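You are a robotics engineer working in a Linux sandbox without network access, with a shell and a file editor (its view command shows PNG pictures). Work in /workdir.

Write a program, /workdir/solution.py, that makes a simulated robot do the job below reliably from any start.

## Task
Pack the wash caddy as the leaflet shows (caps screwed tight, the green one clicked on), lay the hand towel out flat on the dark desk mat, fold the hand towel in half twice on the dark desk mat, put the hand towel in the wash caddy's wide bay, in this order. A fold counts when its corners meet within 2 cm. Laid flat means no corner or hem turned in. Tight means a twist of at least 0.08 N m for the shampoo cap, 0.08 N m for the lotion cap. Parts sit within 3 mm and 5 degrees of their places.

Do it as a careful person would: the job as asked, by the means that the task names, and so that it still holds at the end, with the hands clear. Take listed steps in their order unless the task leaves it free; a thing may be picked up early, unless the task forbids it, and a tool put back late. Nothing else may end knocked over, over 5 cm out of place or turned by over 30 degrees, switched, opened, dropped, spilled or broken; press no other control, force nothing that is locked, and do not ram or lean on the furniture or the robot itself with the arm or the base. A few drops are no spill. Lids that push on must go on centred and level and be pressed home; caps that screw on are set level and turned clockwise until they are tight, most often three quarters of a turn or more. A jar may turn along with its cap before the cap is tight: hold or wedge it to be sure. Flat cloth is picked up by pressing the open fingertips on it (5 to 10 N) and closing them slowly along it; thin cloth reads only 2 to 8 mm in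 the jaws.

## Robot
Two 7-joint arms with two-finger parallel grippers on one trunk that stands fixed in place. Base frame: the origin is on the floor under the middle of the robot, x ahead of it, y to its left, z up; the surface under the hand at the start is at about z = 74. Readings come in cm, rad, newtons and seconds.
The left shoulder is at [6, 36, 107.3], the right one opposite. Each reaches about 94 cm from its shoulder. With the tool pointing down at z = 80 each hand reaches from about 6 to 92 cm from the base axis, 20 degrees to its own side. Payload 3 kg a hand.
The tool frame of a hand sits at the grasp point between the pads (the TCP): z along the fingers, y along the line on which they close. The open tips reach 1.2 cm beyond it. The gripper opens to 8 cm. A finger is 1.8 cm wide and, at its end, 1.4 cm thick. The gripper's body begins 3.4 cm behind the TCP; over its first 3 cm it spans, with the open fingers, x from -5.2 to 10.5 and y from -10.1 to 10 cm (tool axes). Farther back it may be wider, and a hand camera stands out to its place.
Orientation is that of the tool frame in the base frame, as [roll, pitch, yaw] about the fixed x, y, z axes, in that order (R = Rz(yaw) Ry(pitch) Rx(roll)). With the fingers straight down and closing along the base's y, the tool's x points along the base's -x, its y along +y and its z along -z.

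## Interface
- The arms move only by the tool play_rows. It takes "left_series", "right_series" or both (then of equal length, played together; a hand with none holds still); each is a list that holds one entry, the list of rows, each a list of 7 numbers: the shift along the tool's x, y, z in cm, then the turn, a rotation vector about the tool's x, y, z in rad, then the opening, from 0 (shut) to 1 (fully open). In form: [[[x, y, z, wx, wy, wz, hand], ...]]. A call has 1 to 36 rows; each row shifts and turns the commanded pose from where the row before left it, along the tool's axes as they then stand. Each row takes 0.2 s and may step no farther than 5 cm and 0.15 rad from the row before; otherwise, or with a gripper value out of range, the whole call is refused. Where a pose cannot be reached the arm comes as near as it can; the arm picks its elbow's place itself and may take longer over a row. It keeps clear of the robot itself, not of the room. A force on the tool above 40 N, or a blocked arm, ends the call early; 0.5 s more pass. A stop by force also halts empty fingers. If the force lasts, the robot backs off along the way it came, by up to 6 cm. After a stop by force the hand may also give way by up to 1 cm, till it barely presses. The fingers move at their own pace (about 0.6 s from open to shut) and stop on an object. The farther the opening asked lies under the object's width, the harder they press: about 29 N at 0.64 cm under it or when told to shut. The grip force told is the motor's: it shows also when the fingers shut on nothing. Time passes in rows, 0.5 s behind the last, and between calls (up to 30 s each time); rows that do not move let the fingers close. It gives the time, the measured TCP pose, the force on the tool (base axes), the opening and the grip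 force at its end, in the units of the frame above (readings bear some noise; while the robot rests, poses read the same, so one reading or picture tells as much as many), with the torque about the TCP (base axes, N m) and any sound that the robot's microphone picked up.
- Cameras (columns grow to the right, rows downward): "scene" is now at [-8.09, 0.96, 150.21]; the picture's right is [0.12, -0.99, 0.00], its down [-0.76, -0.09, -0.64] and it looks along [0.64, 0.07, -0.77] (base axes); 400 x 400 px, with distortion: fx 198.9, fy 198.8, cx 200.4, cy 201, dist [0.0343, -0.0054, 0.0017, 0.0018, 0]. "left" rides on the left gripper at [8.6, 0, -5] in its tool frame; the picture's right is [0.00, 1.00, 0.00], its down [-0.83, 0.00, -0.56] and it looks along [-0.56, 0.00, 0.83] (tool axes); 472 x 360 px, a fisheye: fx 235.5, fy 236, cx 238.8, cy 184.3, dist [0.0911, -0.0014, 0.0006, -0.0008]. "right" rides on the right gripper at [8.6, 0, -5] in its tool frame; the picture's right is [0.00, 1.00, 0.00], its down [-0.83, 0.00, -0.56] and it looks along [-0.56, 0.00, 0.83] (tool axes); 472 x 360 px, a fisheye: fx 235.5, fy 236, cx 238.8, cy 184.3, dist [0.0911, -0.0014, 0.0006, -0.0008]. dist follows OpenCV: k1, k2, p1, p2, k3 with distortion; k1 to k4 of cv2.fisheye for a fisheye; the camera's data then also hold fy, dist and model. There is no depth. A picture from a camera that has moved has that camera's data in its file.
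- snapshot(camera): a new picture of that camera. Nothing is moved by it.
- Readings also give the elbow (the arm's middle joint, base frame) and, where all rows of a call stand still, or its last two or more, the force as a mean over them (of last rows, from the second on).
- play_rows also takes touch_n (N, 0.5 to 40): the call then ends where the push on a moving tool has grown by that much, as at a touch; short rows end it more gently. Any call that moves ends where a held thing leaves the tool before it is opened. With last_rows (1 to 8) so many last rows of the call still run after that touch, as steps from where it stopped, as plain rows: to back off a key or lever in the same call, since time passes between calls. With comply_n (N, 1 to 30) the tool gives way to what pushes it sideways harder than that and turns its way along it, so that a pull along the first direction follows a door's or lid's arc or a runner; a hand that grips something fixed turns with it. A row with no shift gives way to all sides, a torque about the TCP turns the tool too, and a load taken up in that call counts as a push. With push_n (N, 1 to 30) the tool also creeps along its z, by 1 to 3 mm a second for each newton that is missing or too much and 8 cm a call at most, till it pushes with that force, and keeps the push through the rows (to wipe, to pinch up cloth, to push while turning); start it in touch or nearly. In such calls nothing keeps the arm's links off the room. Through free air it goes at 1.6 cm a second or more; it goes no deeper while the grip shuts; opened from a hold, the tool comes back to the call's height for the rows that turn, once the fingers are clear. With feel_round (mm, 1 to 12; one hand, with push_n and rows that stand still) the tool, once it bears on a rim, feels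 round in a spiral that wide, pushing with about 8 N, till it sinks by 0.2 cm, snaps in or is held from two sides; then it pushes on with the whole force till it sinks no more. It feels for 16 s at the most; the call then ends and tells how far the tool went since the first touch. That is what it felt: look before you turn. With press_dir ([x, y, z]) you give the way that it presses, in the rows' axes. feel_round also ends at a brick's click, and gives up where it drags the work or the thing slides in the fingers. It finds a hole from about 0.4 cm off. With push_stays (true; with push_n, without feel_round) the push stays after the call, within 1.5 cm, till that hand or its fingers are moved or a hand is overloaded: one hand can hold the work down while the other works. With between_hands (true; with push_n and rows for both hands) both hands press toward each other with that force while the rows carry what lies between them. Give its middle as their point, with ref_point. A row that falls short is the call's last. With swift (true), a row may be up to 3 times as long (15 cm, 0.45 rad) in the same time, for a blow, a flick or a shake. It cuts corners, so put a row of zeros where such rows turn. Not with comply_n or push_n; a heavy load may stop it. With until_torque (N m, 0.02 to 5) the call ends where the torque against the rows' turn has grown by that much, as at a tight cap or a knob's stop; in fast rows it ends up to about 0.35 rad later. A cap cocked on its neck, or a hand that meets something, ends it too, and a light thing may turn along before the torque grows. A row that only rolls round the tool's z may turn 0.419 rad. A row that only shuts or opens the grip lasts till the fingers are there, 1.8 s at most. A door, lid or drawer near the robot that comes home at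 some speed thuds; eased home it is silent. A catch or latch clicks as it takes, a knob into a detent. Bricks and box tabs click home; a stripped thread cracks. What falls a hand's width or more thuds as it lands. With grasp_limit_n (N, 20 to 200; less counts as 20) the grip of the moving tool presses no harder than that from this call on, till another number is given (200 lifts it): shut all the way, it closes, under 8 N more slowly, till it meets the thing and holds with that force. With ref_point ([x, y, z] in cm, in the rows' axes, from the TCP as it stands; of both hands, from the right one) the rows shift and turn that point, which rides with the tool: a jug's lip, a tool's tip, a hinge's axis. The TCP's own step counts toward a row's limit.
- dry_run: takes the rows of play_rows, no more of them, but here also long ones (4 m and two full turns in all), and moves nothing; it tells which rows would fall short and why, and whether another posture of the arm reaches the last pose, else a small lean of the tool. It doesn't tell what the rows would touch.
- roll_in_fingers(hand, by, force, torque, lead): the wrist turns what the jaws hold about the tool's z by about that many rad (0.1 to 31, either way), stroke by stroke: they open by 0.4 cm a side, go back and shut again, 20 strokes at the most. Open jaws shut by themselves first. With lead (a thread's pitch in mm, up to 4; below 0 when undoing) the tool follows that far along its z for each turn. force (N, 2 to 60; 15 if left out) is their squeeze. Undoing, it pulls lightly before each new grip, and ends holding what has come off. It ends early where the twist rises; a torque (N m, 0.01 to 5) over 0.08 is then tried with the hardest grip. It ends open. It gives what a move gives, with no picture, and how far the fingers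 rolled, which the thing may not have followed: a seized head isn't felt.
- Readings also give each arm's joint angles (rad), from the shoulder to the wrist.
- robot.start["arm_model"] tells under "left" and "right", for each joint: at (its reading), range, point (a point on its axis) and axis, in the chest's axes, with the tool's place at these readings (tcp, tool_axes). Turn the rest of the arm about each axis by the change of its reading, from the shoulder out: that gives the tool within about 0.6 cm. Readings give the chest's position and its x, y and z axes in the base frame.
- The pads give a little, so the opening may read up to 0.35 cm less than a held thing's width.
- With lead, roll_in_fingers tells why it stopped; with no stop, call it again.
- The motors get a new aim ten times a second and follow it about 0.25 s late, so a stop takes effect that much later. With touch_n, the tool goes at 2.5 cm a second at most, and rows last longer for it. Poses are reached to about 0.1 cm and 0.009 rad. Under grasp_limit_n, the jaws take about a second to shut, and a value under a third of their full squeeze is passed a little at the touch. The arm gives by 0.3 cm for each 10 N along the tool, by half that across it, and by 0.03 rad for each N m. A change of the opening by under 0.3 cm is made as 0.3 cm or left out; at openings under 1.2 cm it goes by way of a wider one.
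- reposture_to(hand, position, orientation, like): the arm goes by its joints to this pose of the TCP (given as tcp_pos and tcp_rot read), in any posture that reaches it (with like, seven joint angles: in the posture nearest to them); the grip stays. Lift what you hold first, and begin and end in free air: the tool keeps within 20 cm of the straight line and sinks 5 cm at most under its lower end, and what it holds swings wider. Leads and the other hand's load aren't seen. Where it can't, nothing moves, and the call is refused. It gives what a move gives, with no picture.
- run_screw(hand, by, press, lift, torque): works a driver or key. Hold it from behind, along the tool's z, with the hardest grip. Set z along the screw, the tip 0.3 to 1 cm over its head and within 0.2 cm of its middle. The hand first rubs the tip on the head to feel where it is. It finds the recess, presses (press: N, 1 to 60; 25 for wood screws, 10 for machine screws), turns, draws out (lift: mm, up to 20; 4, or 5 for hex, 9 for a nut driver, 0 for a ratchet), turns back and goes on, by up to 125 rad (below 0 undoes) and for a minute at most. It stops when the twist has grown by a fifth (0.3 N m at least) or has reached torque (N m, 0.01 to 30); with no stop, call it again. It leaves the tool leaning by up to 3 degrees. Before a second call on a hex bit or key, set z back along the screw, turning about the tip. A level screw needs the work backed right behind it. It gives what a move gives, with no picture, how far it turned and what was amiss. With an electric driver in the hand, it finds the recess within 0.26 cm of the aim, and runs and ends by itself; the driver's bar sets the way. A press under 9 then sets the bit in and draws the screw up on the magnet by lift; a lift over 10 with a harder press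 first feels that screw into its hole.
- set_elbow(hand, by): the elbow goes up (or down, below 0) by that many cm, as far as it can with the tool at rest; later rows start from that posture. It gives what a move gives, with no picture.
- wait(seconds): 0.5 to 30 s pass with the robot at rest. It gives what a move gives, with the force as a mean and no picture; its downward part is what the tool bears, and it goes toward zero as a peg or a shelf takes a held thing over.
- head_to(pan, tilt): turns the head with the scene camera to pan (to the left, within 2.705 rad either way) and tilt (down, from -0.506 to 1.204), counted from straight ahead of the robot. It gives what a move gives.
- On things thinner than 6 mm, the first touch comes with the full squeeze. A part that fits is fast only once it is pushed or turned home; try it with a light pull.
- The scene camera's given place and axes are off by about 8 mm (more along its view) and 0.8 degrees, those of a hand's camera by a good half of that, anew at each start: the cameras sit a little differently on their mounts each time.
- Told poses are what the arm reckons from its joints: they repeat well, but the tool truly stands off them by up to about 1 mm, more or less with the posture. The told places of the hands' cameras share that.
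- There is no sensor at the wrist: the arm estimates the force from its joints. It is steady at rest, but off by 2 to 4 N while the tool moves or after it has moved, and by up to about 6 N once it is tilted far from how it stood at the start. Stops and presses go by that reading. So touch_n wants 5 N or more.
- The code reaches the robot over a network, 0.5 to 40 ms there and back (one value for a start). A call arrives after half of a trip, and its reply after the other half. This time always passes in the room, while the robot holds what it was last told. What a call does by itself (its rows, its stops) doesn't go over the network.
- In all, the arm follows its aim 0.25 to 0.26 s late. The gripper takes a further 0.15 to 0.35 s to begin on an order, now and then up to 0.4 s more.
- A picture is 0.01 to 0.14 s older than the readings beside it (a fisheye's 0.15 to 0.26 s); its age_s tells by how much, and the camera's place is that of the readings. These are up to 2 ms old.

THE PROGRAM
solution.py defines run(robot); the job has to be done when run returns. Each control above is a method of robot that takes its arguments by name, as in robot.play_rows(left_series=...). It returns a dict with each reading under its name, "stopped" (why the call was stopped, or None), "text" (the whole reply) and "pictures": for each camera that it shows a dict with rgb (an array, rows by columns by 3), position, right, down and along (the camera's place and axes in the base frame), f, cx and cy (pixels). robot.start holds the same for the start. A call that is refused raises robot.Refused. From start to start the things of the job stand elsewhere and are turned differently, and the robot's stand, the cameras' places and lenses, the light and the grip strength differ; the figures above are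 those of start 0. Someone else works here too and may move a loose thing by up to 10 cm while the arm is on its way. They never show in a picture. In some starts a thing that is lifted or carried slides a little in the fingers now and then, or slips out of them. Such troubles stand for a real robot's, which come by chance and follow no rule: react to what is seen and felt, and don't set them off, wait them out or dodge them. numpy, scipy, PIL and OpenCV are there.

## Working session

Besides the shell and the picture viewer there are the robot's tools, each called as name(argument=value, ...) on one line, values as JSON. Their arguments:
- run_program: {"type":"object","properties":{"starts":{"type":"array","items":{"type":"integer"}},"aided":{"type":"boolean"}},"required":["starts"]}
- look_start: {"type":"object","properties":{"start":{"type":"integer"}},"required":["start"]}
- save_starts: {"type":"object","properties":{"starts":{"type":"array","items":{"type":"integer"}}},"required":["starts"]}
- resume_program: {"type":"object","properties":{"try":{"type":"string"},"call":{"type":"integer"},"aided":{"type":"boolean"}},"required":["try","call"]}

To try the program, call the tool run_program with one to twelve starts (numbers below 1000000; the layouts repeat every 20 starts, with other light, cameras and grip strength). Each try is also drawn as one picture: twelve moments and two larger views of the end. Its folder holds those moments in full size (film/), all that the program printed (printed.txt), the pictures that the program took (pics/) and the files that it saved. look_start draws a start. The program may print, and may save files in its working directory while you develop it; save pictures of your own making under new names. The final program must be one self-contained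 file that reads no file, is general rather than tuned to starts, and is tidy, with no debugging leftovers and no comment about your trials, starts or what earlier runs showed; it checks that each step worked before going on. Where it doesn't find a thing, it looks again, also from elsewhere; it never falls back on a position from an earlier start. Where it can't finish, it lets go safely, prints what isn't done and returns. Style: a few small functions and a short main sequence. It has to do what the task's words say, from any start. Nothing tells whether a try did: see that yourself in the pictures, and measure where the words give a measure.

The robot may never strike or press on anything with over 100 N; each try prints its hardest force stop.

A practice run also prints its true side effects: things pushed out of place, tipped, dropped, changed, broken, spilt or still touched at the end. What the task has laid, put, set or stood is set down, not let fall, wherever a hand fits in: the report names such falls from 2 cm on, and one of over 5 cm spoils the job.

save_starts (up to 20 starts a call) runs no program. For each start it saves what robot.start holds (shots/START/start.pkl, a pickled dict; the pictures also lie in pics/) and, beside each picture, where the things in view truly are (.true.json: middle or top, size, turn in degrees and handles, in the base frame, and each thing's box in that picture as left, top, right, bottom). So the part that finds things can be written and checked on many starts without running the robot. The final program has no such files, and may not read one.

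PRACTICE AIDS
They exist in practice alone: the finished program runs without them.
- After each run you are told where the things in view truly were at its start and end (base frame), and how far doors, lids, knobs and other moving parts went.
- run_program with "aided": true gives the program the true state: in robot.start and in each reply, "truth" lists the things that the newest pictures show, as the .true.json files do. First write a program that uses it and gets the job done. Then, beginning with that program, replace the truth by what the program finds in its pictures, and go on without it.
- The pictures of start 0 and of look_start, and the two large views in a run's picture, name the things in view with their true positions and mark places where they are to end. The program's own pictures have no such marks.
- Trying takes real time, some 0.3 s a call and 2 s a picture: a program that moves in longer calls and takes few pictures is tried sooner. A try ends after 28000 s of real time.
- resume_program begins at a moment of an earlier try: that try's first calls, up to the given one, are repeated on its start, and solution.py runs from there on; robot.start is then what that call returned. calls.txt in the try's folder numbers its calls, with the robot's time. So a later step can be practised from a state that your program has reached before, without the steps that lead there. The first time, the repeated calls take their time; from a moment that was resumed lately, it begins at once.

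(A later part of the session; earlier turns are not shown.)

```bash
cd /workdir && cat dev/base.py
```

```text
"""Packs the wash caddy, then spreads the hand towel, folds it twice and lays it in the wide bay.

Lengths are in cm, in the base frame. A pose is [x, y, z, yaw, lean x, lean y]: the fingers point
down, the hand camera looks along yaw, and the wrist leans that many rad along x and y.
"""
from collections import namedtuple
from contextlib import suppress
from functools import partial
from itertools import combinations, product

import cv2
import numpy as np
from scipy.ndimage import gaussian_filter, label, map_coordinates, minimum_filter1d, uniform_filter
from scipy.spatial.transform import Rotation

TABLE = 74.0
TIP = 1.2  # the fingertips reach this far beyond the TCP
FINGERS_DOWN = np.diag([-1.0, 1.0, -1.0])


class Trouble(Exception):
    """A step did not go as planned."""


# ---------------------------------------------------------------- geometry

def turn(vector):
    return Rotation.from_rotvec(vector).as_matrix()


def norm(v):
    return np.linalg.norm(v, axis=-1)


def unit(v):
    return v / (np.linalg.norm(v, axis=-1, keepdims=True) + 1e-9)


def heading(v):
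    return np.arctan2(v[1], v[0])


def toward(angle):
    return np.array([np.cos(angle), np.sin(angle)])


def left_of(v):
    return np.stack([-v[..., 1], v[..., 0]], axis=-1)


def wrap(angle, period=2 * np.pi):
    return (angle + period / 2) % period - period / 2


def level(xy, z):
    return np.concatenate([xy, np.full(np.shape(xy)[:-1] + (1,), z)], axis=-1)


def pose(xy, z, yaw=0.0, lean=(0.0, 0.0)):
    return np.array([xy[0], xy[1], z, yaw, lean[0], lean[1]], float)


def shifted(p, xy=(0.0, 0.0), z=0.0):
    return p + pose(xy, z)


def attitude(p):
    return turn([-p[5], p[4], 0]) @ turn([0, 0, p[3]])


def tool_axes(p):
    return attitude(p) @ FINGERS_DOWN


# ---------------------------------------------------------------- motion

class Hand:
    def __init__(self, rig, name):
        self.rig, self.name = rig, name
        self.opening = min(self.gap, 8.0)
        self.mount = np.zeros(8)  # its camera's errors: shift and turn on the mount, and the arm's sag
        model = rig.robot.start["arm_model"][name]
        self.shoulder = np.add(rig.state["chest position"], model["point"][0])
        self.yaw_range = np.sort(np.multiply(model["range"][6], -np.dot(model["axis"][6], model["tool_axes"][2])))

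    @property
    def gap(self):
        return self.rig.state[f"{self.name}_finger_gap"]

    @property
    def holds(self):
        return self.opening == 0 and self.gap > 0.1

    @property
    def pose(self):
        position = self.rig.state[f"{self.name}_tcp_pos"]
        axes = Rotation.from_euler("xyz", self.rig.state[f"{self.name}_tcp_rot"]).as_matrix()
        lean = -unit(axes[:2, 2]) * np.arccos(np.clip(-axes[2, 2], -1, 1))
        yaw = heading(-(turn([lean[1], -lean[0], 0]) @ axes)[:, 0])
        middle = np.mean(self.yaws(position))
        return pose(position, position[2], middle + wrap(yaw - middle), lean)

    def yaws(self, xy):
        """The least and the greatest yaw that the wrist allows over xy."""
        return heading(xy[:2] - self.shoulder[:2]) + self.yaw_range + [0.25, -0.25]

    def reaches(self, p):
        along = tool_axes(p)[:, 2]
        flange = p[:3] - 21.0 * along - self.shoulder
        wrist = np.hypot(flange @ along, norm(np.cross(flange, along)) - 8.8)
        low, high = self.yaws(p)
        return 22.3 < wrist < 70.3 and low <= p[3] <= high

    def eased(self, p):
        """Pose p, turned and leant just enough to be within reach."""
        p = pose(p, p[2], np.clip(p[3], *self.yaws(p)), p[4:])
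        outward = unit(p[:2] - self.shoulder[:2])
        tries = (p + pose((0, 0), 0, 0, by * outward) for by in sorted(np.linspace(-0.6, 0.6, 25), key=abs))
        return next((q for q in tries if self.reaches(q)), p)

    def go(self, *poses, **options):
        self.rig.go({self: poses or [self.pose]}, **options)

    def touch(self, p, force=6):
        """Goes to pose p until it touches something; gives the height it came to."""
        self.go(p, step=0.5, touch_n=force)
        return self.pose[2]

    def press(self, force, rows, **options):
        """Pushes straight down; gives the height it came to."""
        self.go(rest=rows, push_n=force, press_dir=(-tool_axes(self.pose)[2]).tolist(), **options)
        return self.pose[2]

    def grip(self, opening):
        self.go(opening=opening, rest=2)

    def withdraw(self, height):
        """Opens and goes straight up to at least that height."""
        self.grip(max(self.opening, 5.5))
        self.go(self.eased(shifted(self.pose, z=max(height - self.pose[2], 0))), step=3)

    def unwind(self):
        """Brings the elbow back over the shoulder if the upper arm has twisted; for use in free air."""
        for radius, height in ((57, 36), (60, 32), (55, 28)):
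            if abs(self.rig.state[f"{self.name}_joint angles"][2]) < 0.9:
                return
            way = unit(self.pose[:2] - self.shoulder[:2])
            with suppress(Trouble):
                self.rig.call("reposture_to", hand=self.name, position=[*(self.shoulder[:2] + radius * way).tolist(), TABLE + height],
                              orientation=[np.pi, 0.0, np.pi], like=[float(heading(way)), 0.3, 0.0, 1.8, 0.0, 1.1, 0.0])

    def look(self, *poses, **options):
        self.go(*poses, rest=2, **options)
        return View(self.rig.picture(self.name), self.mount)


class Rig:
    def __init__(self, robot):
        self.robot, self.state, self.snaps = robot, robot.start, 0
        self.left, self.right = Hand(self, "left"), Hand(self, "right")

    def call(self, control, **arguments):
        try:
            self.state = getattr(self.robot, control)(**arguments)
        except self.robot.Refused as refusal:
            raise Trouble(f"{control} was refused: {refusal}") from None
        self.snaps += "heard: snap" in self.state["text"]
        return self.state

    def picture(self, camera):
        return self.robot.snapshot(camera=camera)["pictures"][camera]

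    def go(self, ways, opening=None, step=4.0, rest=0, **options):
        """Takes the hands through their poses together. opening is one width, or one for each pose."""
        marks = np.array([[hand.pose, *way] for hand, way in ways.items()])
        legs = np.diff(marks, axis=1)
        counts = np.maximum(norm(legs[..., :3]) / step, norm(legs[..., 3:]) / 0.13).max(axis=0)
        counts = np.ceil(np.maximum(counts, 1)).astype(int)
        series = {}
        for hand, mark in zip(ways, marks):
            path = [mark[0], *np.vstack([np.linspace(a, b, n + 1)[1:] for a, b, n in zip(mark, mark[1:], counts)])]
            widths = list(np.repeat(np.broadcast_to(hand.opening if opening is None else opening, len(counts)), counts))
            hand.opening = widths[-1]
            path, widths = path + path[-1:] * rest, widths + widths[-1:] * rest
            series[f"{hand.name}_series"] = [row(a, b, width) for a, b, width in zip(path, path[1:], widths)]
        for first in range(0, counts.sum() + rest, 36):
            reply = self.call("play_rows", **{name: [rows[first:first + 36]] for name, rows in series.items()}, **options)
            if reply["stopped"] and ("touch_n" in options or "feel_round" in options):
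                return
            if reply["stopped"] or "out of reach" in reply["text"]:
                raise Trouble(reply["stopped"] or "a pose was out of reach")


def row(a, b, opening):
    axes = tool_axes(a)
    twist = Rotation.from_matrix(axes.T @ tool_axes(b)).as_rotvec()
    return [*(axes.T @ (b[:3] - a[:3])).tolist(), *twist.tolist(), float(opening) / 8]


# ---------------------------------------------------------------- pictures

HUES = {"pink": 342, "green": 125, "blue": 210, "orange": 27}
MOUNT_SLACK = np.repeat([0.5, 0.008, 0.004], [3, 3, 2])
CONTRASTS = {"pink": (1, -1, 0), "green": (-0.5, 1, -0.5), "blue": (-0.5, -0.5, 1), "orange": (1, 0, -1), "dark": (-0.3, -0.3, -0.3)}


class View:
    """A picture, freed of its colour cast, with the camera that took it."""

    def __init__(self, picture, mount=np.zeros(8)):
        self.camera, self.mount = picture, mount
        self.axes = Rotation.from_matrix(np.transpose([picture[k] for k in ("right", "down", "along")])).as_matrix()
        rgb = picture["rgb"].astype(np.float32) + 1
        tint = (rgb / rgb.mean(axis=2, keepdims=True)).reshape(-1, 3)
        greyish = np.ptp(tint, axis=1) < max(0.4, np.percentile(np.ptp(tint, axis=1), 20))
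        self.rgb = rgb / np.median(tint[greyish], axis=0)
        self.hsv = cv2.cvtColor(cv2.GaussianBlur(self.rgb, (0, 0), 0.8), cv2.COLOR_RGB2HSV)

    def rays(self, points, mount=None):
        mount = self.mount if mount is None else mount
        return ((points - self.camera["position"]) @ (turn([*mount[6:], 0]) @ self.axes) - mount[:3]) @ turn(mount[3:6])

    def project(self, points, mount=None):
        rays, camera = self.rays(points, mount), self.camera
        angle = np.arctan2(norm(rays[..., :2]), rays[..., 2])[..., None]
        if camera["model"] == "fisheye":
            spread, terms = angle, camera["dist"]
        else:
            spread, terms = np.tan(np.minimum(angle, 1.1)), camera["dist"][:2]
        spread = spread * np.polyval([*terms[::-1], 1], spread ** 2)
        return unit(rays[..., :2]) * spread * [camera["f"], camera["fy"]] + [camera["cx"], camera["cy"]]

    def mask(self, colour):
        hue, saturation, value = np.moveaxis(self.hsv, 2, 0)
        return ((np.abs(wrap(hue - HUES[colour], 360)) < 24) & (saturation > 0.27) & (saturation * value > 12)).astype(np.float32)

    def contrast(self, colour):
        return cv2.GaussianBlur(self.rgb @ np.float32(CONTRASTS[colour]), (0, 0), 0.7)

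    def at(self, image, points):
        """The image's values where the points show; NaN outside the picture."""
        return sample(image, self.project(points))


def sample(image, pixels):
    return map_coordinates(image, [pixels[..., 1], pixels[..., 0]], order=1, cval=np.nan)


def grid(centre, reach, spacing):
    """A square of table points: the first index runs along x, the second along y."""
    ticks = np.arange(-reach, reach, spacing)
    return np.stack(np.meshgrid(centre[0] + ticks, centre[1] + ticks, indexing="ij"), axis=-1)


def peak(scores, places):
    index = np.unravel_index(np.argmax(scores), scores.shape)
    return scores[index], places[index]


def colour_edges(view, colour, starts, normals, width):
    """Where the colour ends, searched from these pixels along their normals."""
    steps = np.arange(-width - 1, width + 1.1, 0.25)
    profiles = sample(view.contrast(colour), starts[:, None] + steps[:, None] * normals[:, None])
    falls = np.nan_to_num(profiles[:, :-8] - profiles[:, 8:])
    best = falls.argmax(axis=1)[:, None]
    weights = np.maximum(falls - 0.7 * falls.max(axis=1, keepdims=True), 0) * (np.abs(np.arange(falls.shape[1]) - best) <= 5)
    offsets = weights @ steps[4:-4] / (weights.sum(axis=1) + 1e-9)
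    found = (falls.max(axis=1) > 7) & (np.abs(steps[4:-4][best[:, 0]]) < width)
    return starts + offsets[:, None] * normals, found


def robust_fit(misfit, values, expected, slack, scale):
    """Least squares that discounts misfits beyond scale and holds the values to expected +- slack."""
    free = np.flatnonzero(slack)
    nudges = np.diag(slack)[free]
    errors = misfit(values)
    slopes = np.transpose([(misfit(values + 1e-3 * nudge) - errors) / 1e-3 for nudge in nudges])
    steps = np.zeros(len(free))
    for _ in range(12):
        weighted = slopes.T / (1 + ((errors + slopes @ steps) / scale) ** 2)
        steps = -np.linalg.solve(weighted @ slopes + np.eye(len(free)), weighted @ errors + (values - expected)[free] / slack[free])
    return values + steps @ nudges
```

```bash
cd /workdir && cat dev/kitsee.py
```

```text
# ---------------------------------------------------------------- finding the kit
# A kit maps "caddy", ("bottle", colour) and ("cap", colour) to the poses of their feet.
# The caddy's place is that of its middle socket.

SOCKETS = {"pink": 8.2, "green": -8.2, "blue": 0.0}  # along the caddy, as the leaflet shows them
BAY = (0.0, 14.35)
CADDY_FLOOR, CADDY_RIM, TRAY_FLOOR = TABLE + 0.6, TABLE + 4.7, TABLE + 0.4
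BOTTLE_HEIGHT = {"pink": 10.0, "green": 11.6, "blue": 10.0}
CAP_HEIGHT = {"pink": 2.0, "green": 3.6, "blue": 2.0}
CAP_HOME = {"pink": 8.4, "green": 8.5, "blue": 8.4}  # a closed cap's rim above the bottle's foot

Solid = namedtuple("Solid", "thing colour points clean")  # clean: the heights at which its outline is fitted
Marks = namedtuple("Marks", "view thing points normals edges sought")


def prism(*rings):
    """The vertices of a square prism with rounded edges, from (half width, radius, height) rings."""
    angles = np.linspace(0, np.pi / 2, 6) + np.arange(4)[:, None] * np.pi / 2
    signs = np.sign(toward(angles.mean(axis=1))).T[:, None]
    return np.vstack([level(((half - r) * signs + r * toward(angles.T).T).reshape(-1, 2), z) for half, r, z in rings])


def kit_solids():
    for colour, along in SOCKETS.items():
        yield Solid("caddy", colour, prism((2.3, 0.01, 0), (2.3, 0.01, 4.1)) + [along, 0, 0], (2.8, 9))
        yield Solid(("bottle", colour), colour, prism((1.78, 0.5, 0), (1.78, 0.5, 8.32), (1.3, 0.05, 8.65)), (4.5, 9))
        yield Solid(("bottle", colour), colour, prism((1.1, 1.1, 8.7), (1.1, 1.1, BOTTLE_HEIGHT[colour])), (0, 0))
        yield Solid(("cap", colour), colour, prism((1.45, 1.45, 0), (1.45, 1.45, CAP_HEIGHT[colour])), (0.3, 9))


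SOLIDS = list(kit_solids())


def placed(points, place):
    return np.asarray(points) @ attitude(place).T + place[:3]


def socket(kit, colour):
    return np.r_[placed([SOCKETS[colour], 0, 0], kit["caddy"]), kit["caddy"][3:]]


def has_fallen(place):
    return norm(place[4:]) > 0


def outline(view, solid, kit):
    """The solid's own vertices that make its outline in the view, and that outline in pixels."""
    points = placed(solid.points, kit[solid.thing])
    rays = view.rays(points)
    hull = cv2.convexHull(np.float32(rays[:, :2] / np.maximum(rays[:, 2:], 0.1)), returnPoints=False)[:, 0]
    return solid.points[hull], np.float32(view.project(points[hull]))


def share_seen(views, masks, places, heights):
    """For each place, the share of the views whose mask is set there at these heights."""
    values = np.array([view.at(mask, level(places, z)) for view, mask in zip(views, masks) for z in heights])
    return np.nansum(values, axis=0) / np.maximum(np.isfinite(values).sum(axis=0), 0.7 * len(values))


def kit_middle(view):
    """Where the three colours lie closest together on the table."""
    places = grid((65, 0), 70, 1.0)
    near = [gaussian_filter(share_seen([view], [view.mask(c)], places, [TABLE + 4]), 7) for c in SOCKETS]
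    score, middle = peak(np.min(near, axis=0), places)
    return middle if score > 0.02 else None


def search_kit(views, middle, spacing=0.3):
    """The rough places of those things that the views agree on."""
    places = grid(middle, 27, spacing)
    masks = {colour: [view.mask(colour) for view in views] for colour in SOCKETS}

    def fill(colour, heights, width):
        return uniform_filter(share_seen(views, masks[colour], places, heights), int(width / spacing) | 1)

    rims = {colour: fill(colour, [CADDY_RIM - 0.3], 4.8) for colour in SOCKETS}
    rows = [(sum(np.sqrt(np.roll(np.maximum(rims[c], 0), np.rint(-along * toward(yaw) / spacing).astype(int), (0, 1)))
                 for c, along in SOCKETS.items()), yaw) for yaw in np.arange(-1.0, 1.01, 0.05)]
    scores, yaw = max(rows, key=lambda entry: entry[0].max())
    score, xy = peak(scores, places)
    kit = {"caddy": pose(xy, CADDY_FLOOR, yaw)} if score > 1.5 else {}
    for colour in SOCKETS:
        score, xy = peak(fill(colour, TABLE + np.array([6.0, 7.5, 8.8]), 3.3), places)
        if score < 0.5:
            continue
        packed = "caddy" in kit and norm(xy - socket(kit, colour)[:2]) < 1.5
        kit["bottle", colour] = pose(xy, CADDY_FLOOR if packed else TRAY_FLOOR, yaw)
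        capped = share_seen(views, masks[colour], grid(xy, 0.4, 0.2), [CADDY_FLOOR + BOTTLE_HEIGHT[colour]]).mean()
        for (view, mask), solid in product(zip(views, masks[colour]), SOLIDS):
            if solid.colour == colour and solid.thing in kit:
                cv2.fillConvexPoly(mask, np.int32(outline(view, solid, kit)[1]), 0)
        loose, spot = peak(fill(colour, TRAY_FLOOR + CAP_HEIGHT[colour] * np.array([0.4, 0.9]), 2.1), places)
        if max(capped, loose) > 0.45:
            kit["cap", colour] = pose(spot, TRAY_FLOOR) if loose > capped else pose(xy, CADDY_FLOOR + CAP_HOME[colour])
    return kit


def outline_marks(view, kit, width):
    """For each solid: points of its free outline, their normals in the picture and the edge pixels found there."""
    solids = [solid for solid in SOLIDS if solid.thing in kit]
    shapes = [outline(view, solid, kit) for solid in solids]
    depths = [norm(view.rays(placed(solid.points.mean(axis=0), kit[solid.thing]))) for solid in solids]
    for solid, (vertices, pixels), depth in zip(solids, shapes, depths):
        run = np.r_[0, np.cumsum(norm(np.roll(pixels, -1, axis=0) - pixels))]
        stations = np.linspace(0, run[-1], 60, endpoint=False) + [[0], [0.3]]
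        own = np.stack([np.interp(stations, run, np.r_[axis, axis[0]]) for axis in vertices.T], axis=-1)
        here, next_to = view.project(placed(own, kit[solid.thing]))
        normals = left_of(unit(next_to - here))
        normals *= np.sign(np.sum(normals * (here - pixels.mean(axis=0)), axis=1))[:, None]
        edges, found = colour_edges(view, solid.colour, here, normals, width)
        low, high = (-1, 10) if has_fallen(kit[solid.thing]) else solid.clean
        free = (own[0, :, 2] > low) & (own[0, :, 2] < high)
        for other, (_, cover), other_depth in zip(solids, shapes, depths):
            if other is not solid and (other_depth < depth or other.colour == solid.colour):
                free &= np.array([cv2.pointPolygonTest(cover, point, True) < -2 for point in here.tolist()])
        yield Marks(view, solid.thing, own[0][free & found], normals[free & found], edges[free & found], free.sum())


def leeway(thing, place):
    """How far each number of the place may be off."""
    if has_fallen(place):
        return pose((1, 1), 1, 0.3, (0.3, 0.3))
    return pose((1, 1), 0.01 if thing == "caddy" else 0.03 if place[2] < CADDY_RIM else 1, 0.3)


def fit_kit(views, kit, calibrate=False):
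    """Moves the things (and the camera on its mount) until their outlines lie on the colour edges."""
    start = np.r_[views[0].mount, np.ravel(list(kit.values()))]
    slack = np.r_[MOUNT_SLACK * calibrate, np.ravel([leeway(*entry) for entry in kit.items()])]

    def misfit(values):
        places = dict(zip(kit, values[8:].reshape(-1, 6)))
        return np.concatenate([np.sum((m.view.project(placed(m.points, places[m.thing]), values[:8]) - m.edges) * m.normals, axis=1)
                               for m in marks])

    values = start
    for width in (8, 6, 4, 3, 2.5):
        marks = [mark for view in views for mark in outline_marks(view, kit, width)]
        values = robust_fit(misfit, values, start, slack, width / 5)
        kit = dict(zip(kit, values[8:].reshape(-1, 6)))
        views[0].mount[:] = values[:8]
    return kit


def support(views, kit, things, width=1.5):
    """The share of the things' free outline along which the views show a colour edge."""
    marks = [m for view in views for m in outline_marks(view, kit, width) if m.thing in things]
    return sum(len(m.points) for m in marks) / max(sum(m.sought for m in marks), 10)
```

```bash
cd /workdir && cat dev/kitdo.py dev/main.py dev/dbg.py dev/mk.py dev/xd.py var.sh
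```

```text
# ---------------------------------------------------------------- packing the kit

PACKING_ORDER = [("bottle", "pink"), ("bottle", "green"), ("bottle", "blue"), ("cap", "pink"), ("cap", "blue"), ("cap", "green")]
OVER_KIT = TABLE + 13.5  # what passes at this height clears the tallest bottle
SURVEY_POSES = [(-4, -2, 23, 1.6), (-2, 0, 24, 0.0), (3, 3, 23, -1.3), (-5, 7, 18, -0.3), (-5, -7, 18, 0.3),
                (6, -3, 19, 1.7), (0, 0, 31, 0.8), (0, 0, 31, -0.7), (0, 0, 27, 2.2)]  # x, y, z, yaw about the kit


def find_with_head(rig, find):
    """What find makes of the scene camera's picture; it turns the head until there is something."""
    for pan in (None, 0.0, -0.5, 0.5):
        if pan is not None:
            rig.call("head_to", pan=pan, tilt=0.9)
        found = find(View(rig.picture("scene")))
        if found is not None:
            return found
    raise Trouble("the head camera finds nothing")


def route(hand, goal, height):
    """The way to the goal: up to height, across and down."""
    height = max(height, goal[2])
    here = hand.pose
    return [hand.eased(shifted(here, z=max(height - here[2], 0))), hand.eased(shifted(goal, z=height - goal[2])), hand.eased(goal)]


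def survey(hand, kit=None):
    """Finds the kit anew from several sides, and from further ones while a thing is missing.

    The first survey, with no kit yet, takes more views and also finds the camera's errors.
    """
    middle = kit["caddy"][:2] + [0, -8] if kit else find_with_head(hand.rig, kit_middle)
    views = []
    for x, y, z, yaw in SURVEY_POSES:
        views.append(hand.look(*route(hand, pose(middle + [x, y], TABLE + z, yaw, 0.25 * toward(yaw)), 0), opening=8))
        if len(views) < (3 if kit else 6):
            continue
        found = search_kit(views, middle)
        found = found and fit_kit(views, found, calibrate=not kit)
        missing = [thing for thing in ["caddy", *PACKING_ORDER] if thing not in found or support(views, found, [thing]) < 0.35]
        log('SURVEY', [round(support(views, found, [thing]), 2) for thing in found])
        if not missing:
            return found
    raise Trouble(f"cannot find {missing} standing upright")


def recheck(view, kit, things):
    """Refines the things' places from a close view; they must not have moved."""
    fitted = fit_kit([view], kit)
    log('AIM', things, support([view], fitted, things), [(fitted[thing][:2] - kit[thing][:2]).round(2).tolist() for thing in things])
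    if support([view], fitted, things) < 0.15:
        raise Trouble(f"{things[-1]} has moved")
    for thing in things:
        if norm(fitted[thing][:2] - kit[thing][:2]) < 0.3:
            kit[thing] = (kit[thing] + fitted[thing]) / 2


def hold(thing, place, yaw=0.0):
    """The pose in which the hand holds the thing when that stands at the place; a cap may be held at any yaw."""
    kind, colour = thing
    if kind == "bottle":
        yaw = wrap(place[3], np.pi / 2)
        return pose(place, place[2] + BOTTLE_HEIGHT[colour] - 3.0, yaw, 0.25 * toward(yaw))
    return pose(place, place[2] + 2.4, yaw, 0.25 * toward(yaw)) if colour == "green" else pose(place, place[2] + 1.7, yaw)


def grip_part(hand, kit, thing):
    """Closes the fingers on the thing; gives the pose of the grip."""
    width, clearance = (3.6, 7.0) if thing[0] == "bottle" else (2.9, 6.0)
    roomy = kit[thing][2] > CADDY_RIM or (thing[1] == "green" and kit["caddy"][1] - kit[thing][1] > 13.5)
    yaw = 0.0 if roomy else 1.1  # a slanted hand fits between the caddy and the leaflet
    hover = shifted(hold(thing, kit[thing], yaw), z=clearance)
    recheck(hand.look(*route(hand, hover, OVER_KIT + TIP), opening=width + 2.6), kit, [thing])
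    grasp = hold(thing, kit[thing], yaw)
    hand.go(hand.eased(shifted(grasp, z=clearance - 2)))
    if hand.touch(grasp, 8) > grasp[2] + 0.5:
        raise Trouble(f"something is in the way of {thing}")
    hand.grip(0)
    if abs(hand.gap - width) > 0.35:
        raise Trouble(f"the grip missed {thing}")
    return grasp


def ease_in(hand, goal, below):
    """Lowers what the hand holds toward the goal and coaxes it past a rim; tells whether the hand came below that height."""
    return hand.touch(goal) < below or hand.press(10, 6) < below or hand.press(8, 5, feel_round=3) < below


def insert_bottle(hand, kit, thing):
    seat = hold(thing, socket(kit, thing[1]))
    hand.go(*route(hand, shifted(seat, z=5.5), OVER_KIT + seat[2] - CADDY_FLOOR))
    spy(hand, 'over socket', thing, seat)
    if not ease_in(hand, shifted(seat, z=-0.8), seat[2] + 2.5):
        raise Trouble(f"{thing} does not go into its socket")
    if hand.pose[2] > seat[2] + 0.3:
        hand.press(10, 8)


def slide_in_fingers(view, hand, thing, height):
    """How far a cap that was gripped this high above its rim has since slid down."""
    def seen(slide):
        return support([view], {thing: pose(hand.pose, hand.pose[2] - height - slide)}, [thing], 5)

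    slides = np.arange(-0.3, 1.3, 0.05)
    scores = np.array([seen(slide) for slide in slides])
    log('SLIDE', np.median(slides[scores >= scores.max() - 0.03]), scores.round(1))
    return np.median(slides[scores >= scores.max() - 0.03])


def put_cap_on(hand, kit, thing):
    """Sets the cap level on its bottle's neck."""
    colour = thing[1]
    rim, neck = CADDY_FLOOR + CAP_HOME[colour], BOTTLE_HEIGHT[colour] - CAP_HOME[colour]
    home = hold(thing, pose(kit["bottle", colour], rim))
    view = hand.look(*route(hand, shifted(home, z=neck + 3.5), OVER_KIT + home[2] - rim))
    recheck(view, kit, ["caddy", ("bottle", colour)])
    home[:3] = *kit["bottle", colour][:2], home[2] + slide_in_fingers(view, hand, thing, home[2] - rim)
    for offset in ((0, 0), (0.2, 0), (-0.2, 0)):
        hand.go(shifted(home, offset, neck + 0.7), step=2.0)
        spy(hand, 'over neck', thing, home)
        if ease_in(hand, shifted(home, offset, -1.0), home[2] + 1.1):
            break
    if not -0.7 < hand.pose[2] - home[2] < 1.1:
        raise Trouble(f"{thing} does not sit on its neck")


def screw_tight(hand):
    for _ in range(3):
        reply = hand.rig.call("roll_in_fingers", hand=hand.name, by=16, force=20, torque=0.15, lead=3)
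        if "rose to the torque" in reply["text"]:
            return
        if "nothing" in reply["text"]:
            break
    raise Trouble("the cap did not come tight")


def square_up(hand, kit, colour):
    """Tightening twists the bottle in its socket; the flat pads turn it back."""
    grasp = shifted(hold(("bottle", colour), pose(hand.pose, CADDY_FLOOR, kit["caddy"][3])), z=1.1)
    hand.withdraw(grasp[2] + 5)
    hand.go(shifted(grasp, z=5), opening=6.2)
    if hand.touch(grasp, 8) < grasp[2] + 0.5:
        hand.grip(0)


def is_home(kit, thing):
    kind, colour = thing
    if kind == "bottle":
        return norm(kit[thing][:2] - socket(kit, colour)[:2]) < 0.6
    return CADDY_RIM < kit[thing][2] < CADDY_FLOOR + CAP_HOME[colour] + 0.3


def bring(hand, kit, thing, grasp):
    """Takes the gripped thing to its place, or else back to where it stood."""
    hand.go(shifted(grasp, z=1.5), step=1.0)
    try:
        (insert_bottle if thing[0] == "bottle" else put_cap_on)(hand, kit, thing)
    except Trouble:
        if hand.holds and hand.gap > 2.5:
            hand.go(*route(hand, shifted(grasp, z=3), OVER_KIT + grasp[2] - TABLE))
            hand.touch(shifted(grasp, z=-0.5))
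        raise


def pack_part(hand, kit, thing):
    """Puts a bottle in its socket, or a cap on its bottle and makes it fast."""
    snaps, resting = hand.rig.snaps, kit[thing][2] > CADDY_RIM
    grasp = grip_part(hand, kit, thing)
    if resting:
        ease_in(hand, shifted(grasp, z=-2), grasp[2] - kit[thing][2] + CADDY_FLOOR + CAP_HOME[thing[1]] + 1.1)
    else:
        bring(hand, kit, thing, grasp)
    if thing == ("cap", "green"):
        hand.press(30 if resting else 25, 12)
        if hand.rig.snaps == snaps and not resting:
            raise Trouble("the green cap did not click")
    elif thing[0] == "cap":
        screw_tight(hand)
        square_up(hand, kit, thing[1])


def next_part(kit, loose):
    """What to pack next, or None; the tall bottle goes before one that stands close by it."""
    todo, tall = [thing for thing in PACKING_ORDER if thing in loose or not is_home(kit, thing)], ("bottle", "green")
    return tall if tall in todo and norm(kit[tall][:2] - kit[todo[0]][:2]) < 7.5 else next(iter(todo), None)


def pack_caddy(rig):
    hand, loose = rig.right, {thing for thing in PACKING_ORDER if thing[0] == "cap"}
    kit = survey(hand)
    for _ in range(14):
        spy_kit(hand, kit)
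        thing = next_part(kit, loose)
        if thing is None:
            return kit
        try:
            pack_part(hand, kit, thing)
            loose.discard(thing)
        except Trouble as trouble:
            print("trying again:", trouble); log('TROUBLE', trouble)
        hand.withdraw(OVER_KIT + 3)
        kit = survey(hand, kit)
    raise Trouble(f"{thing} could not be packed")
# ---------------------------------------------------------------- the job

def run(robot):
    rig = Rig(robot)
    undone = ["packing the caddy", "folding the towel and putting it in the bay"]
    try:
        kit = pack_caddy(rig)
        undone.pop(0)
        stow_towel(rig, kit)
    except Trouble as trouble:
        print(f"Not done: {', '.join(undone)} ({trouble})"); log('GIVE UP', trouble)
    for hand in (rig.left, rig.right):
        with suppress(Trouble):
            hand.withdraw(TABLE + 28)


import time as _time, json as _json
_LOG = []
def log(*a):
    s = ' '.join(str(np.round(x, 2).tolist()) if isinstance(x, (np.ndarray, float, np.floating)) else str(x) for x in a)
    with open('log.txt', 'a') as f: f.write(s + '\n')
_LAY = LAYOUTS
def layout(robot):
    return int(np.argmin([np.abs(np.array(l) - robot.start['left_tcp_pos']).sum() for l in _LAY]))
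class Spy:
    def __init__(s, r): s._r = r; s.start = r.start; s.Refused = r.Refused; s.n = 0; s.t0 = _time.time(); s.truth = {t['name']: t for t in r.start.get('truth', [])}
    def __getattr__(s, name):
        def f(**kw):
            r = getattr(s._r, name)(**kw); s.n += 1
            if name == "snapshot":
                s.truth.update({t['name']: t for t in r.get('truth', [])}); log(f'  #{s.n} snap', kw['camera']); return r
            hs = [h for h in ('left', 'right') if h + '_series' in kw or kw.get('hand') == h]
            o = {k: (np.round(v, 2).tolist() if not isinstance(v, str) else v) for k, v in kw.items() if not k.endswith('series') and k != 'hand'}
            if 't' not in r: log(f'  #{s.n}', name, r['text']); return r
            known = tuple(['t:', 'left_', 'right_', 'chest', 'head', 'left joints', 'right joints'])
            extra = [l for l in r['text'].split('\n') if not l.startswith(known)]
            log(f'  #{s.n} t={r["t"]} r={_time.time()-s.t0:.0f}', '' if name == 'play_rows' else name, o or '', *[f'{h[0]}:p{r[h+"_tcp_pos"]} F{r[h+"_ft_force"]} g{r[h+"_finger_gap"]} q{np.round(r[h+"_joint angles"],1).tolist()}' for h in hs], *[e[:300] for e in extra])
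            return r
        return f
NAMES={('bottle','pink'):'shampoo bottle',('bottle','green'):'mist bottle',('bottle','blue'):'lotion bottle',('cap','pink'):'shampoo cap',('cap','green'):'mist cap',('cap','blue'):'lotion cap'}
def spy_kit(hand, kit):
    T = hand.rig.robot.truth; out = {}
    for k, v in kit.items():
        n = 'wash caddy' if k == 'caddy' else NAMES[k]
        t = np.zeros(2) if n not in T else np.array(T[n]['centre'][:2]) + ([0, -9.75] if k == 'caddy' else 0)
        out[k if k == 'caddy' else k[0][0] + k[1][0]] = np.r_[v[:2] - t, v[2:3 if k[0] == 'cap' else 4]].round(2).tolist()
    log('KIT', out, hand.mount.round(3).tolist())
def spy(hand, what, thing, p):
    T = hand.rig.robot.truth
    if T:
        hand.rig.robot.snapshot(camera=hand.name); log('SPY', what, thing, p, T[NAMES[thing]]['centre'], T[NAMES['bottle', thing[1]]]['centre'])
def draw(v,T,c,r=34,px=0.25):
    g=grid(c,r,px); im=np.stack([np.nan_to_num(v.at(v.rgb[...,k],level(g,74.3))) for k in (2,1,0)],-1); im=np.uint8(np.clip(im[::-1,::-1],0,255)).copy()
    P=lambda p:(int(len(g)-1-(p[1]-g[0,0,1])/px),int(len(g)-1-(p[0]-g[0,0,0])/px))
    if T is None: return im
    im[T.at(T.lines,g)[::-1,::-1]>0.06]=(255,0,0)
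    for t in T.tips: cv2.circle(im,P(t.point),4,(0,255,0) if t.square else (0,0,255),1); cv2.line(im,P(t.point),P(t.point+3*t.inward),(255,255,255),1)
    for a,b in combinations(T.tips,2):
        d=norm(a.point-b.point)
        if 34<d<44.5 and T.edge_between(a.point,b.point)>0.45: cv2.putText(im,f'{d:.0f}/{T.edge_between(a.point,b.point):.2f}',P((a.point+b.point)/2+[0,8]),0,.4,(255,255,0),1)
    cv2.putText(im,f'{T.spread:.2f} {T.size().round(1)} c{T.creases(1.0):.1f} {T.creases(2.2):.1f}',(4,len(g)-6),0,.45,(255,255,255),1)
    return im
_NT = [0]
def spy_towel(rig, view, towel, desk):
    _NT[0] += 1
    c = desk.caddy + [0, 30.5] if towel.middle[1] > desk.caddy[1] else towel.middle
    cv2.imwrite(f'top{_NT[0]:02d}.png', draw(view, towel, c))
    t = rig.robot.truth.get('hand towel', {})
    log('LEAF', rig.robot.truth.get('wash caddy leaflet', {}).get('centre'), rig.robot.truth.get('wash caddy', {}).get('centre'))
    log('TOP', _NT[0], round(towel.spread, 2), [(x.point.round(1).tolist(), int(x.square)) for x in towel.tips], t.get('own_corners'), t.get('lies_open'))
def spy_cloth(tag, *hands):
    for h in hands:
        if h.rig.robot.truth: h.rig.robot.snapshot(camera=h.name)
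    log(tag, [h.pose.round(2).tolist() for h in hands], hands[0].rig.robot.truth.get('hand towel', {}).get('own_corners'))

def bay_looks(hand, bay):
    if not hand.rig.robot.truth: return
    for yaw, lean, dz in ((-1.2, 0.59, 14), (0.5, 0.1, 12)):
        p = pose((0, 0), 0, yaw, lean * toward(yaw))
        p[:3] = np.r_[bay - [10.5, 7.5], TABLE + 2] - tool_axes(p) @ (np.array([8.6, 0, -5]) + (dz + 9) * np.array([-0.56, 0, 0.83]))
        p[2] = max(p[2], TABLE + 17)
        with suppress(Trouble):
            hand.look(*route(hand, p, 0), opening=8)
            log('CLOOK', 'bay', hand.rig.robot.truth.get('hand towel', {}).get('own_corners'))
def run(robot):
    rig = Rig(Spy(robot))
    try:
        pack_caddy(rig)
    except Trouble as t:
        log('GIVE UP', t); print('give up', t)
def drop(hand, kit, thing, rng):
    grasp = grip_part(hand, kit, thing)
    hand.go(shifted(grasp, z=1.5), step=1.0)
    h = rng.uniform(5, 12); d = rng.uniform(0, 5) * toward(rng.uniform(0.3, 2.8))
    if thing[0] == 'bottle':
        tilt = pose((0, 0), 0, rng.uniform(-.5, .5), rng.uniform(0.2, 0.45) * toward(rng.uniform(-3.14, 3.14)))
    else:
        tilt = pose((0, 0), 0, 0, rng.uniform(0.0, 0.1) * toward(rng.uniform(-3.14, 3.14)))
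    hand.go(shifted(grasp, z=h))
    hand.go(shifted(grasp, d * (h > 10), h) + tilt)
    log('DROP', thing, h, tilt)
    hand.grip(7)
    hand.withdraw(OVER_KIT + 3)
def nine(hand, kit):
    middle = kit["caddy"][:2] + [0, -8]
    for x, y, z, yaw in SURVEY_POSES:
        hand.look(*route(hand, pose(middle + [x, y], TABLE + z, yaw, 0.25 * toward(yaw)), 0), opening=8)
    log('NINE', hand.mount.round(4).tolist(), {k: v for k, v in hand.rig.robot.truth.items() if k in NAMES.values()})
def run(robot):
    rig = Rig(Spy(robot)); hand = rig.right
    n = layout(robot); rng = np.random.default_rng(n + 100)
    kit = survey(hand)
    for thing in PACKING_ORDER[:n % 3]:
        pack_part(hand, kit, thing); hand.withdraw(OVER_KIT + 3)
        kit[thing] = np.r_[socket(kit, thing[1]), 0]
    drop(hand, kit, PACKING_ORDER[n % 3], rng)
    log('RESUME', rig.robot.n)
    nine(hand, kit)
    for thing in PACKING_ORDER[3:]:
        try: drop(hand, kit, thing, rng)
        except Trouble as t: log('TROUBLE', t); hand.withdraw(OVER_KIT + 3)
    log('RESUME2', rig.robot.n)
    nine(hand, kit)
#!/bin/bash
# var.sh 'dict' files...
v="$1"; shift; python3 build.py "$@"; python3 - "$v" <<'P'
import sys; s=open('/workdir/solution.py').read().replace('VARIANT',sys.argv[1]); open('/workdir/solution.py','w').write(s)
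P
date
```

```bash
cd /workdir && cat fl.py f5.py; cat clean.py; cat build.py; ls runs | grep 040; cat dev/towelsee.py
```

```text
# fallen data: nine(run,st,k) -> views, truth
import glob,ast,json,numpy as np,cv2,re
S={'log':lambda *a:None,'P':{}}
for m in 'base kitsee kitdo'.split(): exec(compile(open(f'/workdir/dev/{m}.py').read(),m,'exec'),S)
def load(f):
    x=json.load(open(f[:-4]+'.json')); x={k:(np.array(v) if isinstance(v,list) else v) for k,v in x.items()}; x['rgb']=cv2.imread(f)[:,:,::-1].copy(); return x
def nines(run,st):
    d=f'/workdir/runs/{run}_start{st}'; L=open(d+'/log.txt').read().split('\n'); pics=[f for f in sorted(glob.glob(d+'/pics/*.png')) if '/000_' not in f]; k=-1; out=[]
    for l in L:
        if ' snap ' in l: k+=1
        if l.startswith('NINE'):
            i=l.index(']'); mount=np.array(ast.literal_eval(l[5:i+1])); T=ast.literal_eval(l[i+2:])
            out.append((pics[k-8:k+1],mount,T))
    return out
if __name__=='__main__':
    from mont import mont
    fs=[];lb=[]
    for st in (0,2,6,8,9,17,18,19,10,13):
        n=nines('040',st)
        if st not in (10,13): fs.append(n[0][0][0]); lb.append(f'{st}a')
        if st in (8,10,13,2): fs.append(n[1][0][0]); lb.append(f'{st}b')
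    mont(fs,3,'v/a.png',1.0,lb)
    print(nines('040',0)[0][2]['shampoo bottle'])
from fl import *
import sys,time
globals().update({k:v for k,v in S.items() if not k.startswith('__')})
NAMES={('bottle','pink'):'shampoo bottle',('bottle','green'):'mist bottle',('bottle','blue'):'lotion bottle',('cap','pink'):'shampoo cap',('cap','green'):'mist cap',('cap','blue'):'lotion cap'}
for st in (0,2,4,6,8,9,10,13,17,18,19):
  for k,(ps,mount,T) in enumerate(nines('040',st)):
    views=[View(load(p),mount) for p in ps]; mid=views[1].camera['position'][:2]+[10,0]
    for n in (3,9):
        kit=search_kit(views[:n],mid); kit=fit_kit(views[:n],kit)
        print(st,k,n,' '.join(f"{t[0][0]}{t[1][0]}:{T[NAMES[t]].get('tilt',0):.0f}/"+(f"{support(views[:n],kit,[t]):.2f}" if t in kit else '----') for t in PACKING_ORDER), f"{support(views[:n],kit,['caddy']):.2f}")
# builds the final solution.py from dev/ without the debugging hooks
import re, ast, collections
src='\n\n'.join(open(f'/workdir/dev/{n}.py').read().strip('\n')+'\n' for n in 'base kitsee kitdo towelsee toweldo main'.split())
out=[]
for l in src.split('\n'):
    if re.match(r'\s*(log|spy\w*|bay_looks)\(',l): continue
    out.append(re.sub(r'; log\(.*\)$','',l).rstrip())
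src='\n'.join(out)
assert not re.search(r'\b(log|spy\w*|truth|VARIANT)\b',src)
open('/workdir/solution.py','w').write(src)
t=ast.parse(src)
loads=collections.Counter(n.id for n in ast.walk(t) if isinstance(n,ast.Name) and isinstance(n.ctx,ast.Load))+collections.Counter(n.attr for n in ast.walk(t) if isinstance(n,ast.Attribute) and isinstance(n.ctx,ast.Load))
for n in ast.walk(t):
    if isinstance(n,(ast.FunctionDef,ast.ClassDef)) and not loads[n.name] and n.name not in('run','__init__'): print('unused',n.name)
    if isinstance(n,ast.alias) and not loads[n.asname or n.name]: print('unused import',n.name)
    if isinstance(n,ast.FunctionDef):
        ld={x.id for x in ast.walk(n) if isinstance(x,ast.Name) and isinstance(x.ctx,ast.Load)}
        for x in ast.walk(n):
            v=x.id if isinstance(x,ast.Name) and isinstance(x.ctx,ast.Store) else x.arg if isinstance(x,ast.arg) else None
            if v and v not in ld and v not in('_','self'): print('unused var',n.name,v)
for n in t.body:
    if isinstance(n,ast.Assign):
        for x in ast.walk(n):
            if isinstance(x,ast.Name) and isinstance(x.ctx,ast.Store) and not loads[x.id]: print('unused const',x.id)
print(len(out),'lines; longest',max(map(len,out)))
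import sys, pickle
L=[pickle.load(open(f'/workdir/shots/{i}/start.pkl','rb'))['left_tcp_pos'] for i in range(20)]
open('/workdir/solution.py','w').write('\n\n'.join(open(f'/workdir/dev/{n}.py').read().replace('LAYOUTS',str(L)).strip('\n')+'\n' for n in sys.argv[1:]))
040_start0
040_start1
040_start10
040_start13
040_start17
040_start18
040_start19
040_start2
040_start4
040_start6
040_start8
040_start9
# ---------------------------------------------------------------- finding the mat and the towel

LONG, SHORT = 41.7, 27.5  # the towel's sides
CELL = 0.2  # the spacing of a view from above

Tip = namedtuple("Tip", "point inward angle square")  # square: a clean corner of the cloth


def towel_middle(view):
    places = grid((60, 10), 60, 1.0)
    cloth = share_seen([view], [view.mask("orange")], places, [TABLE + 2])
    lit = np.nan_to_num(view.at(view.hsv[..., 2], level(places, TABLE + 2)))
    score, middle = peak(gaussian_filter(cloth * lit, 5), places)
    return middle if score > 0.2 * np.median(view.hsv[..., 2]) else None


def rough_mat_corner(view, middle):
    """The mat's near left corner: where it first turns bright on the way out from the towel."""
    steps, across = np.arange(0, 55, 0.25), np.arange(-14, 14, 1.0)
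    corner = []
    for way in np.array([(-1, 0), (0, 1)]):
        points = level(middle + steps[:, None, None] * way + across[:, None] * left_of(way), TABLE)
        light = np.median(np.nan_to_num(view.at(view.rgb[..., 2], points)), axis=1)
        rise = light[6:] - light[:-6]
        if rise.max() < 0.3 * np.median(light[:60]):
            raise Trouble("cannot see the edge of the mat")
        corner.append(middle + steps[3 + np.argmax(rise)] * way)
    return np.array([corner[0][0], corner[1][1]])


def fit_mat(views, corner):
    """Fits the mat's near and left edges, and the camera's errors with them; gives their corner."""
    edge = np.array([(0, -y, 0) for y in range(2, 60)] + [(x, 0, 0) for x in range(2, 38)], float)
    outward = np.where(edge[:, :1] > 0, (0, 1, 0), (-1, 0, 0))
    start = values = np.r_[views[0].mount, pose(corner, TABLE)]

    def misfit(values):
        return np.concatenate([np.sum((view.project(placed(points, values[8:]), values[:8]) - edges) * normals, axis=1)
                               for view, points, normals, edges in marks])

    for width in (20, 12, 6, 3):
        marks = []
        for view in views:
            here, out, along = (view.project(placed(edge + 0.1 * way, values[8:])) for way in (0, outward, np.cross(outward, (0, 0, 1))))
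            normals = left_of(unit(along - here))
            normals *= np.sign(np.sum(normals * (out - here), axis=1))[:, None]
            edges, found = colour_edges(view, "dark", here, normals, width)
            marks.append((view, edge[found], normals[found], edges[found]))
        values = robust_fit(misfit, values, start, np.r_[MOUNT_SLACK, pose((2, 2), 0, 0.05)], width / 6)
        views[0].mount[:] = values[:8]
    return values[8:10]


class Towel:
    """The towel as a view from above shows it within a box of the table: outline, tips and dark lines."""

    def __init__(self, view, low, high, height=TABLE + 0.3):
        self.places = places = grid((low + high) / 2, np.max(high - low) / 2, CELL)
        self.origin = places[0, 0]
        orange, hue, light = (np.nan_to_num(view.at(image, level(places, height)))
                              for image in (view.contrast("orange"), view.mask("orange"), view.rgb[..., 0]))
        inside = (hue > 0.5) & np.all((places > low) & (places < high), axis=-1)
        if inside.sum() * CELL ** 2 < 60:
            raise Trouble("cannot see the towel")
        cloth = np.uint8(inside & (orange > 0.4 * np.median(orange[inside])))
        contour = max(cv2.findContours(cloth, cv2.RETR_EXTERNAL, cv2.CHAIN_APPROX_NONE)[0], key=cv2.contourArea)
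        cloth = cv2.fillPoly(np.zeros_like(cloth), [contour], 1)
        self.depth = cv2.distanceTransform(cloth, cv2.DIST_L2, 5) * CELL - cv2.distanceTransform(1 - cloth, cv2.DIST_L2, 5) * CELL
        self.spread = cloth.sum() * CELL ** 2 / (LONG * SHORT)
        self.middle = places[cloth > 0].mean(axis=0)
        light = gaussian_filter(light, 0.8)
        self.lines = (1 - light / np.maximum(cv2.morphologyEx(light, cv2.MORPH_CLOSE, np.ones((9, 9))), 1)) * (self.depth > 0.7)
        self.outline = self.even(self.origin + gaussian_filter(contour[:, 0, ::-1] * CELL, (1, 0), mode="wrap"))
        self.tips = list(self.find_tips())

    @staticmethod
    def even(ring):
        """The ring, anticlockwise and in steps of one cell."""
        ring = ring if cv2.contourArea(np.float32(ring), oriented=True) > 0 else ring[::-1]
        run = np.r_[0, np.cumsum(norm(np.diff(ring, axis=0)))]
        return np.transpose([np.interp(np.arange(0, run[-1], CELL), run, axis) for axis in ring.T])

    def find_tips(self, reach=20):
        ring = self.outline
        back, ahead = unit(np.roll(ring, reach, axis=0) - ring), unit(np.roll(ring, -reach, axis=0) - ring)
        angles = (heading(back.T) - heading(ahead.T)) % (2 * np.pi)
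        for i in np.flatnonzero((angles == minimum_filter1d(angles, 2 * reach, mode="wrap")) & (angles < 2.3)):
            (a, b), (c, d) = (ring.take(i + side * np.array([9, 30]), axis=0, mode="wrap") for side in (-1, 1))
            square = abs(unit(b - a) @ unit(d - c)) < 0.3
            apex = a + (b - a) * (left_of(d - c) @ (c - a)) / (left_of(d - c) @ (b - a)) if square else ring[i]
            square = square and norm(apex - ring[i]) < 0.9
            yield Tip(apex if square else ring[i], unit(back[i] + ahead[i]), angles[i], square)

    def at(self, image, points):
        return np.nan_to_num(sample(image, (points - self.origin)[..., ::-1] / CELL), nan=-1)

    def edge_between(self, a, b):
        """The share of the way from a to b along which an edge of the cloth shows, outlined or as a dark line."""
        points = np.linspace(a, b, 80)[6:-6, None] + np.arange(-1.4, 1.5, CELL)[:, None] * left_of(unit(b - a))
        line = uniform_filter(self.at(self.lines, points), (5, 1)).max(axis=1) > 0.035
        depth = self.at(self.depth, points)
        return np.mean(line | ((depth.min(axis=1) < 0) & (depth.max(axis=1) > 0)))

    def creases(self, margin, where=True):
        """The area of the dark lines farther than margin from the outline."""
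        return np.sum((self.lines > 0.06) & (self.depth > margin) & where) * CELL ** 2

    def size(self):
        return np.sort(cv2.minAreaRect(np.float32(self.outline))[1])
```

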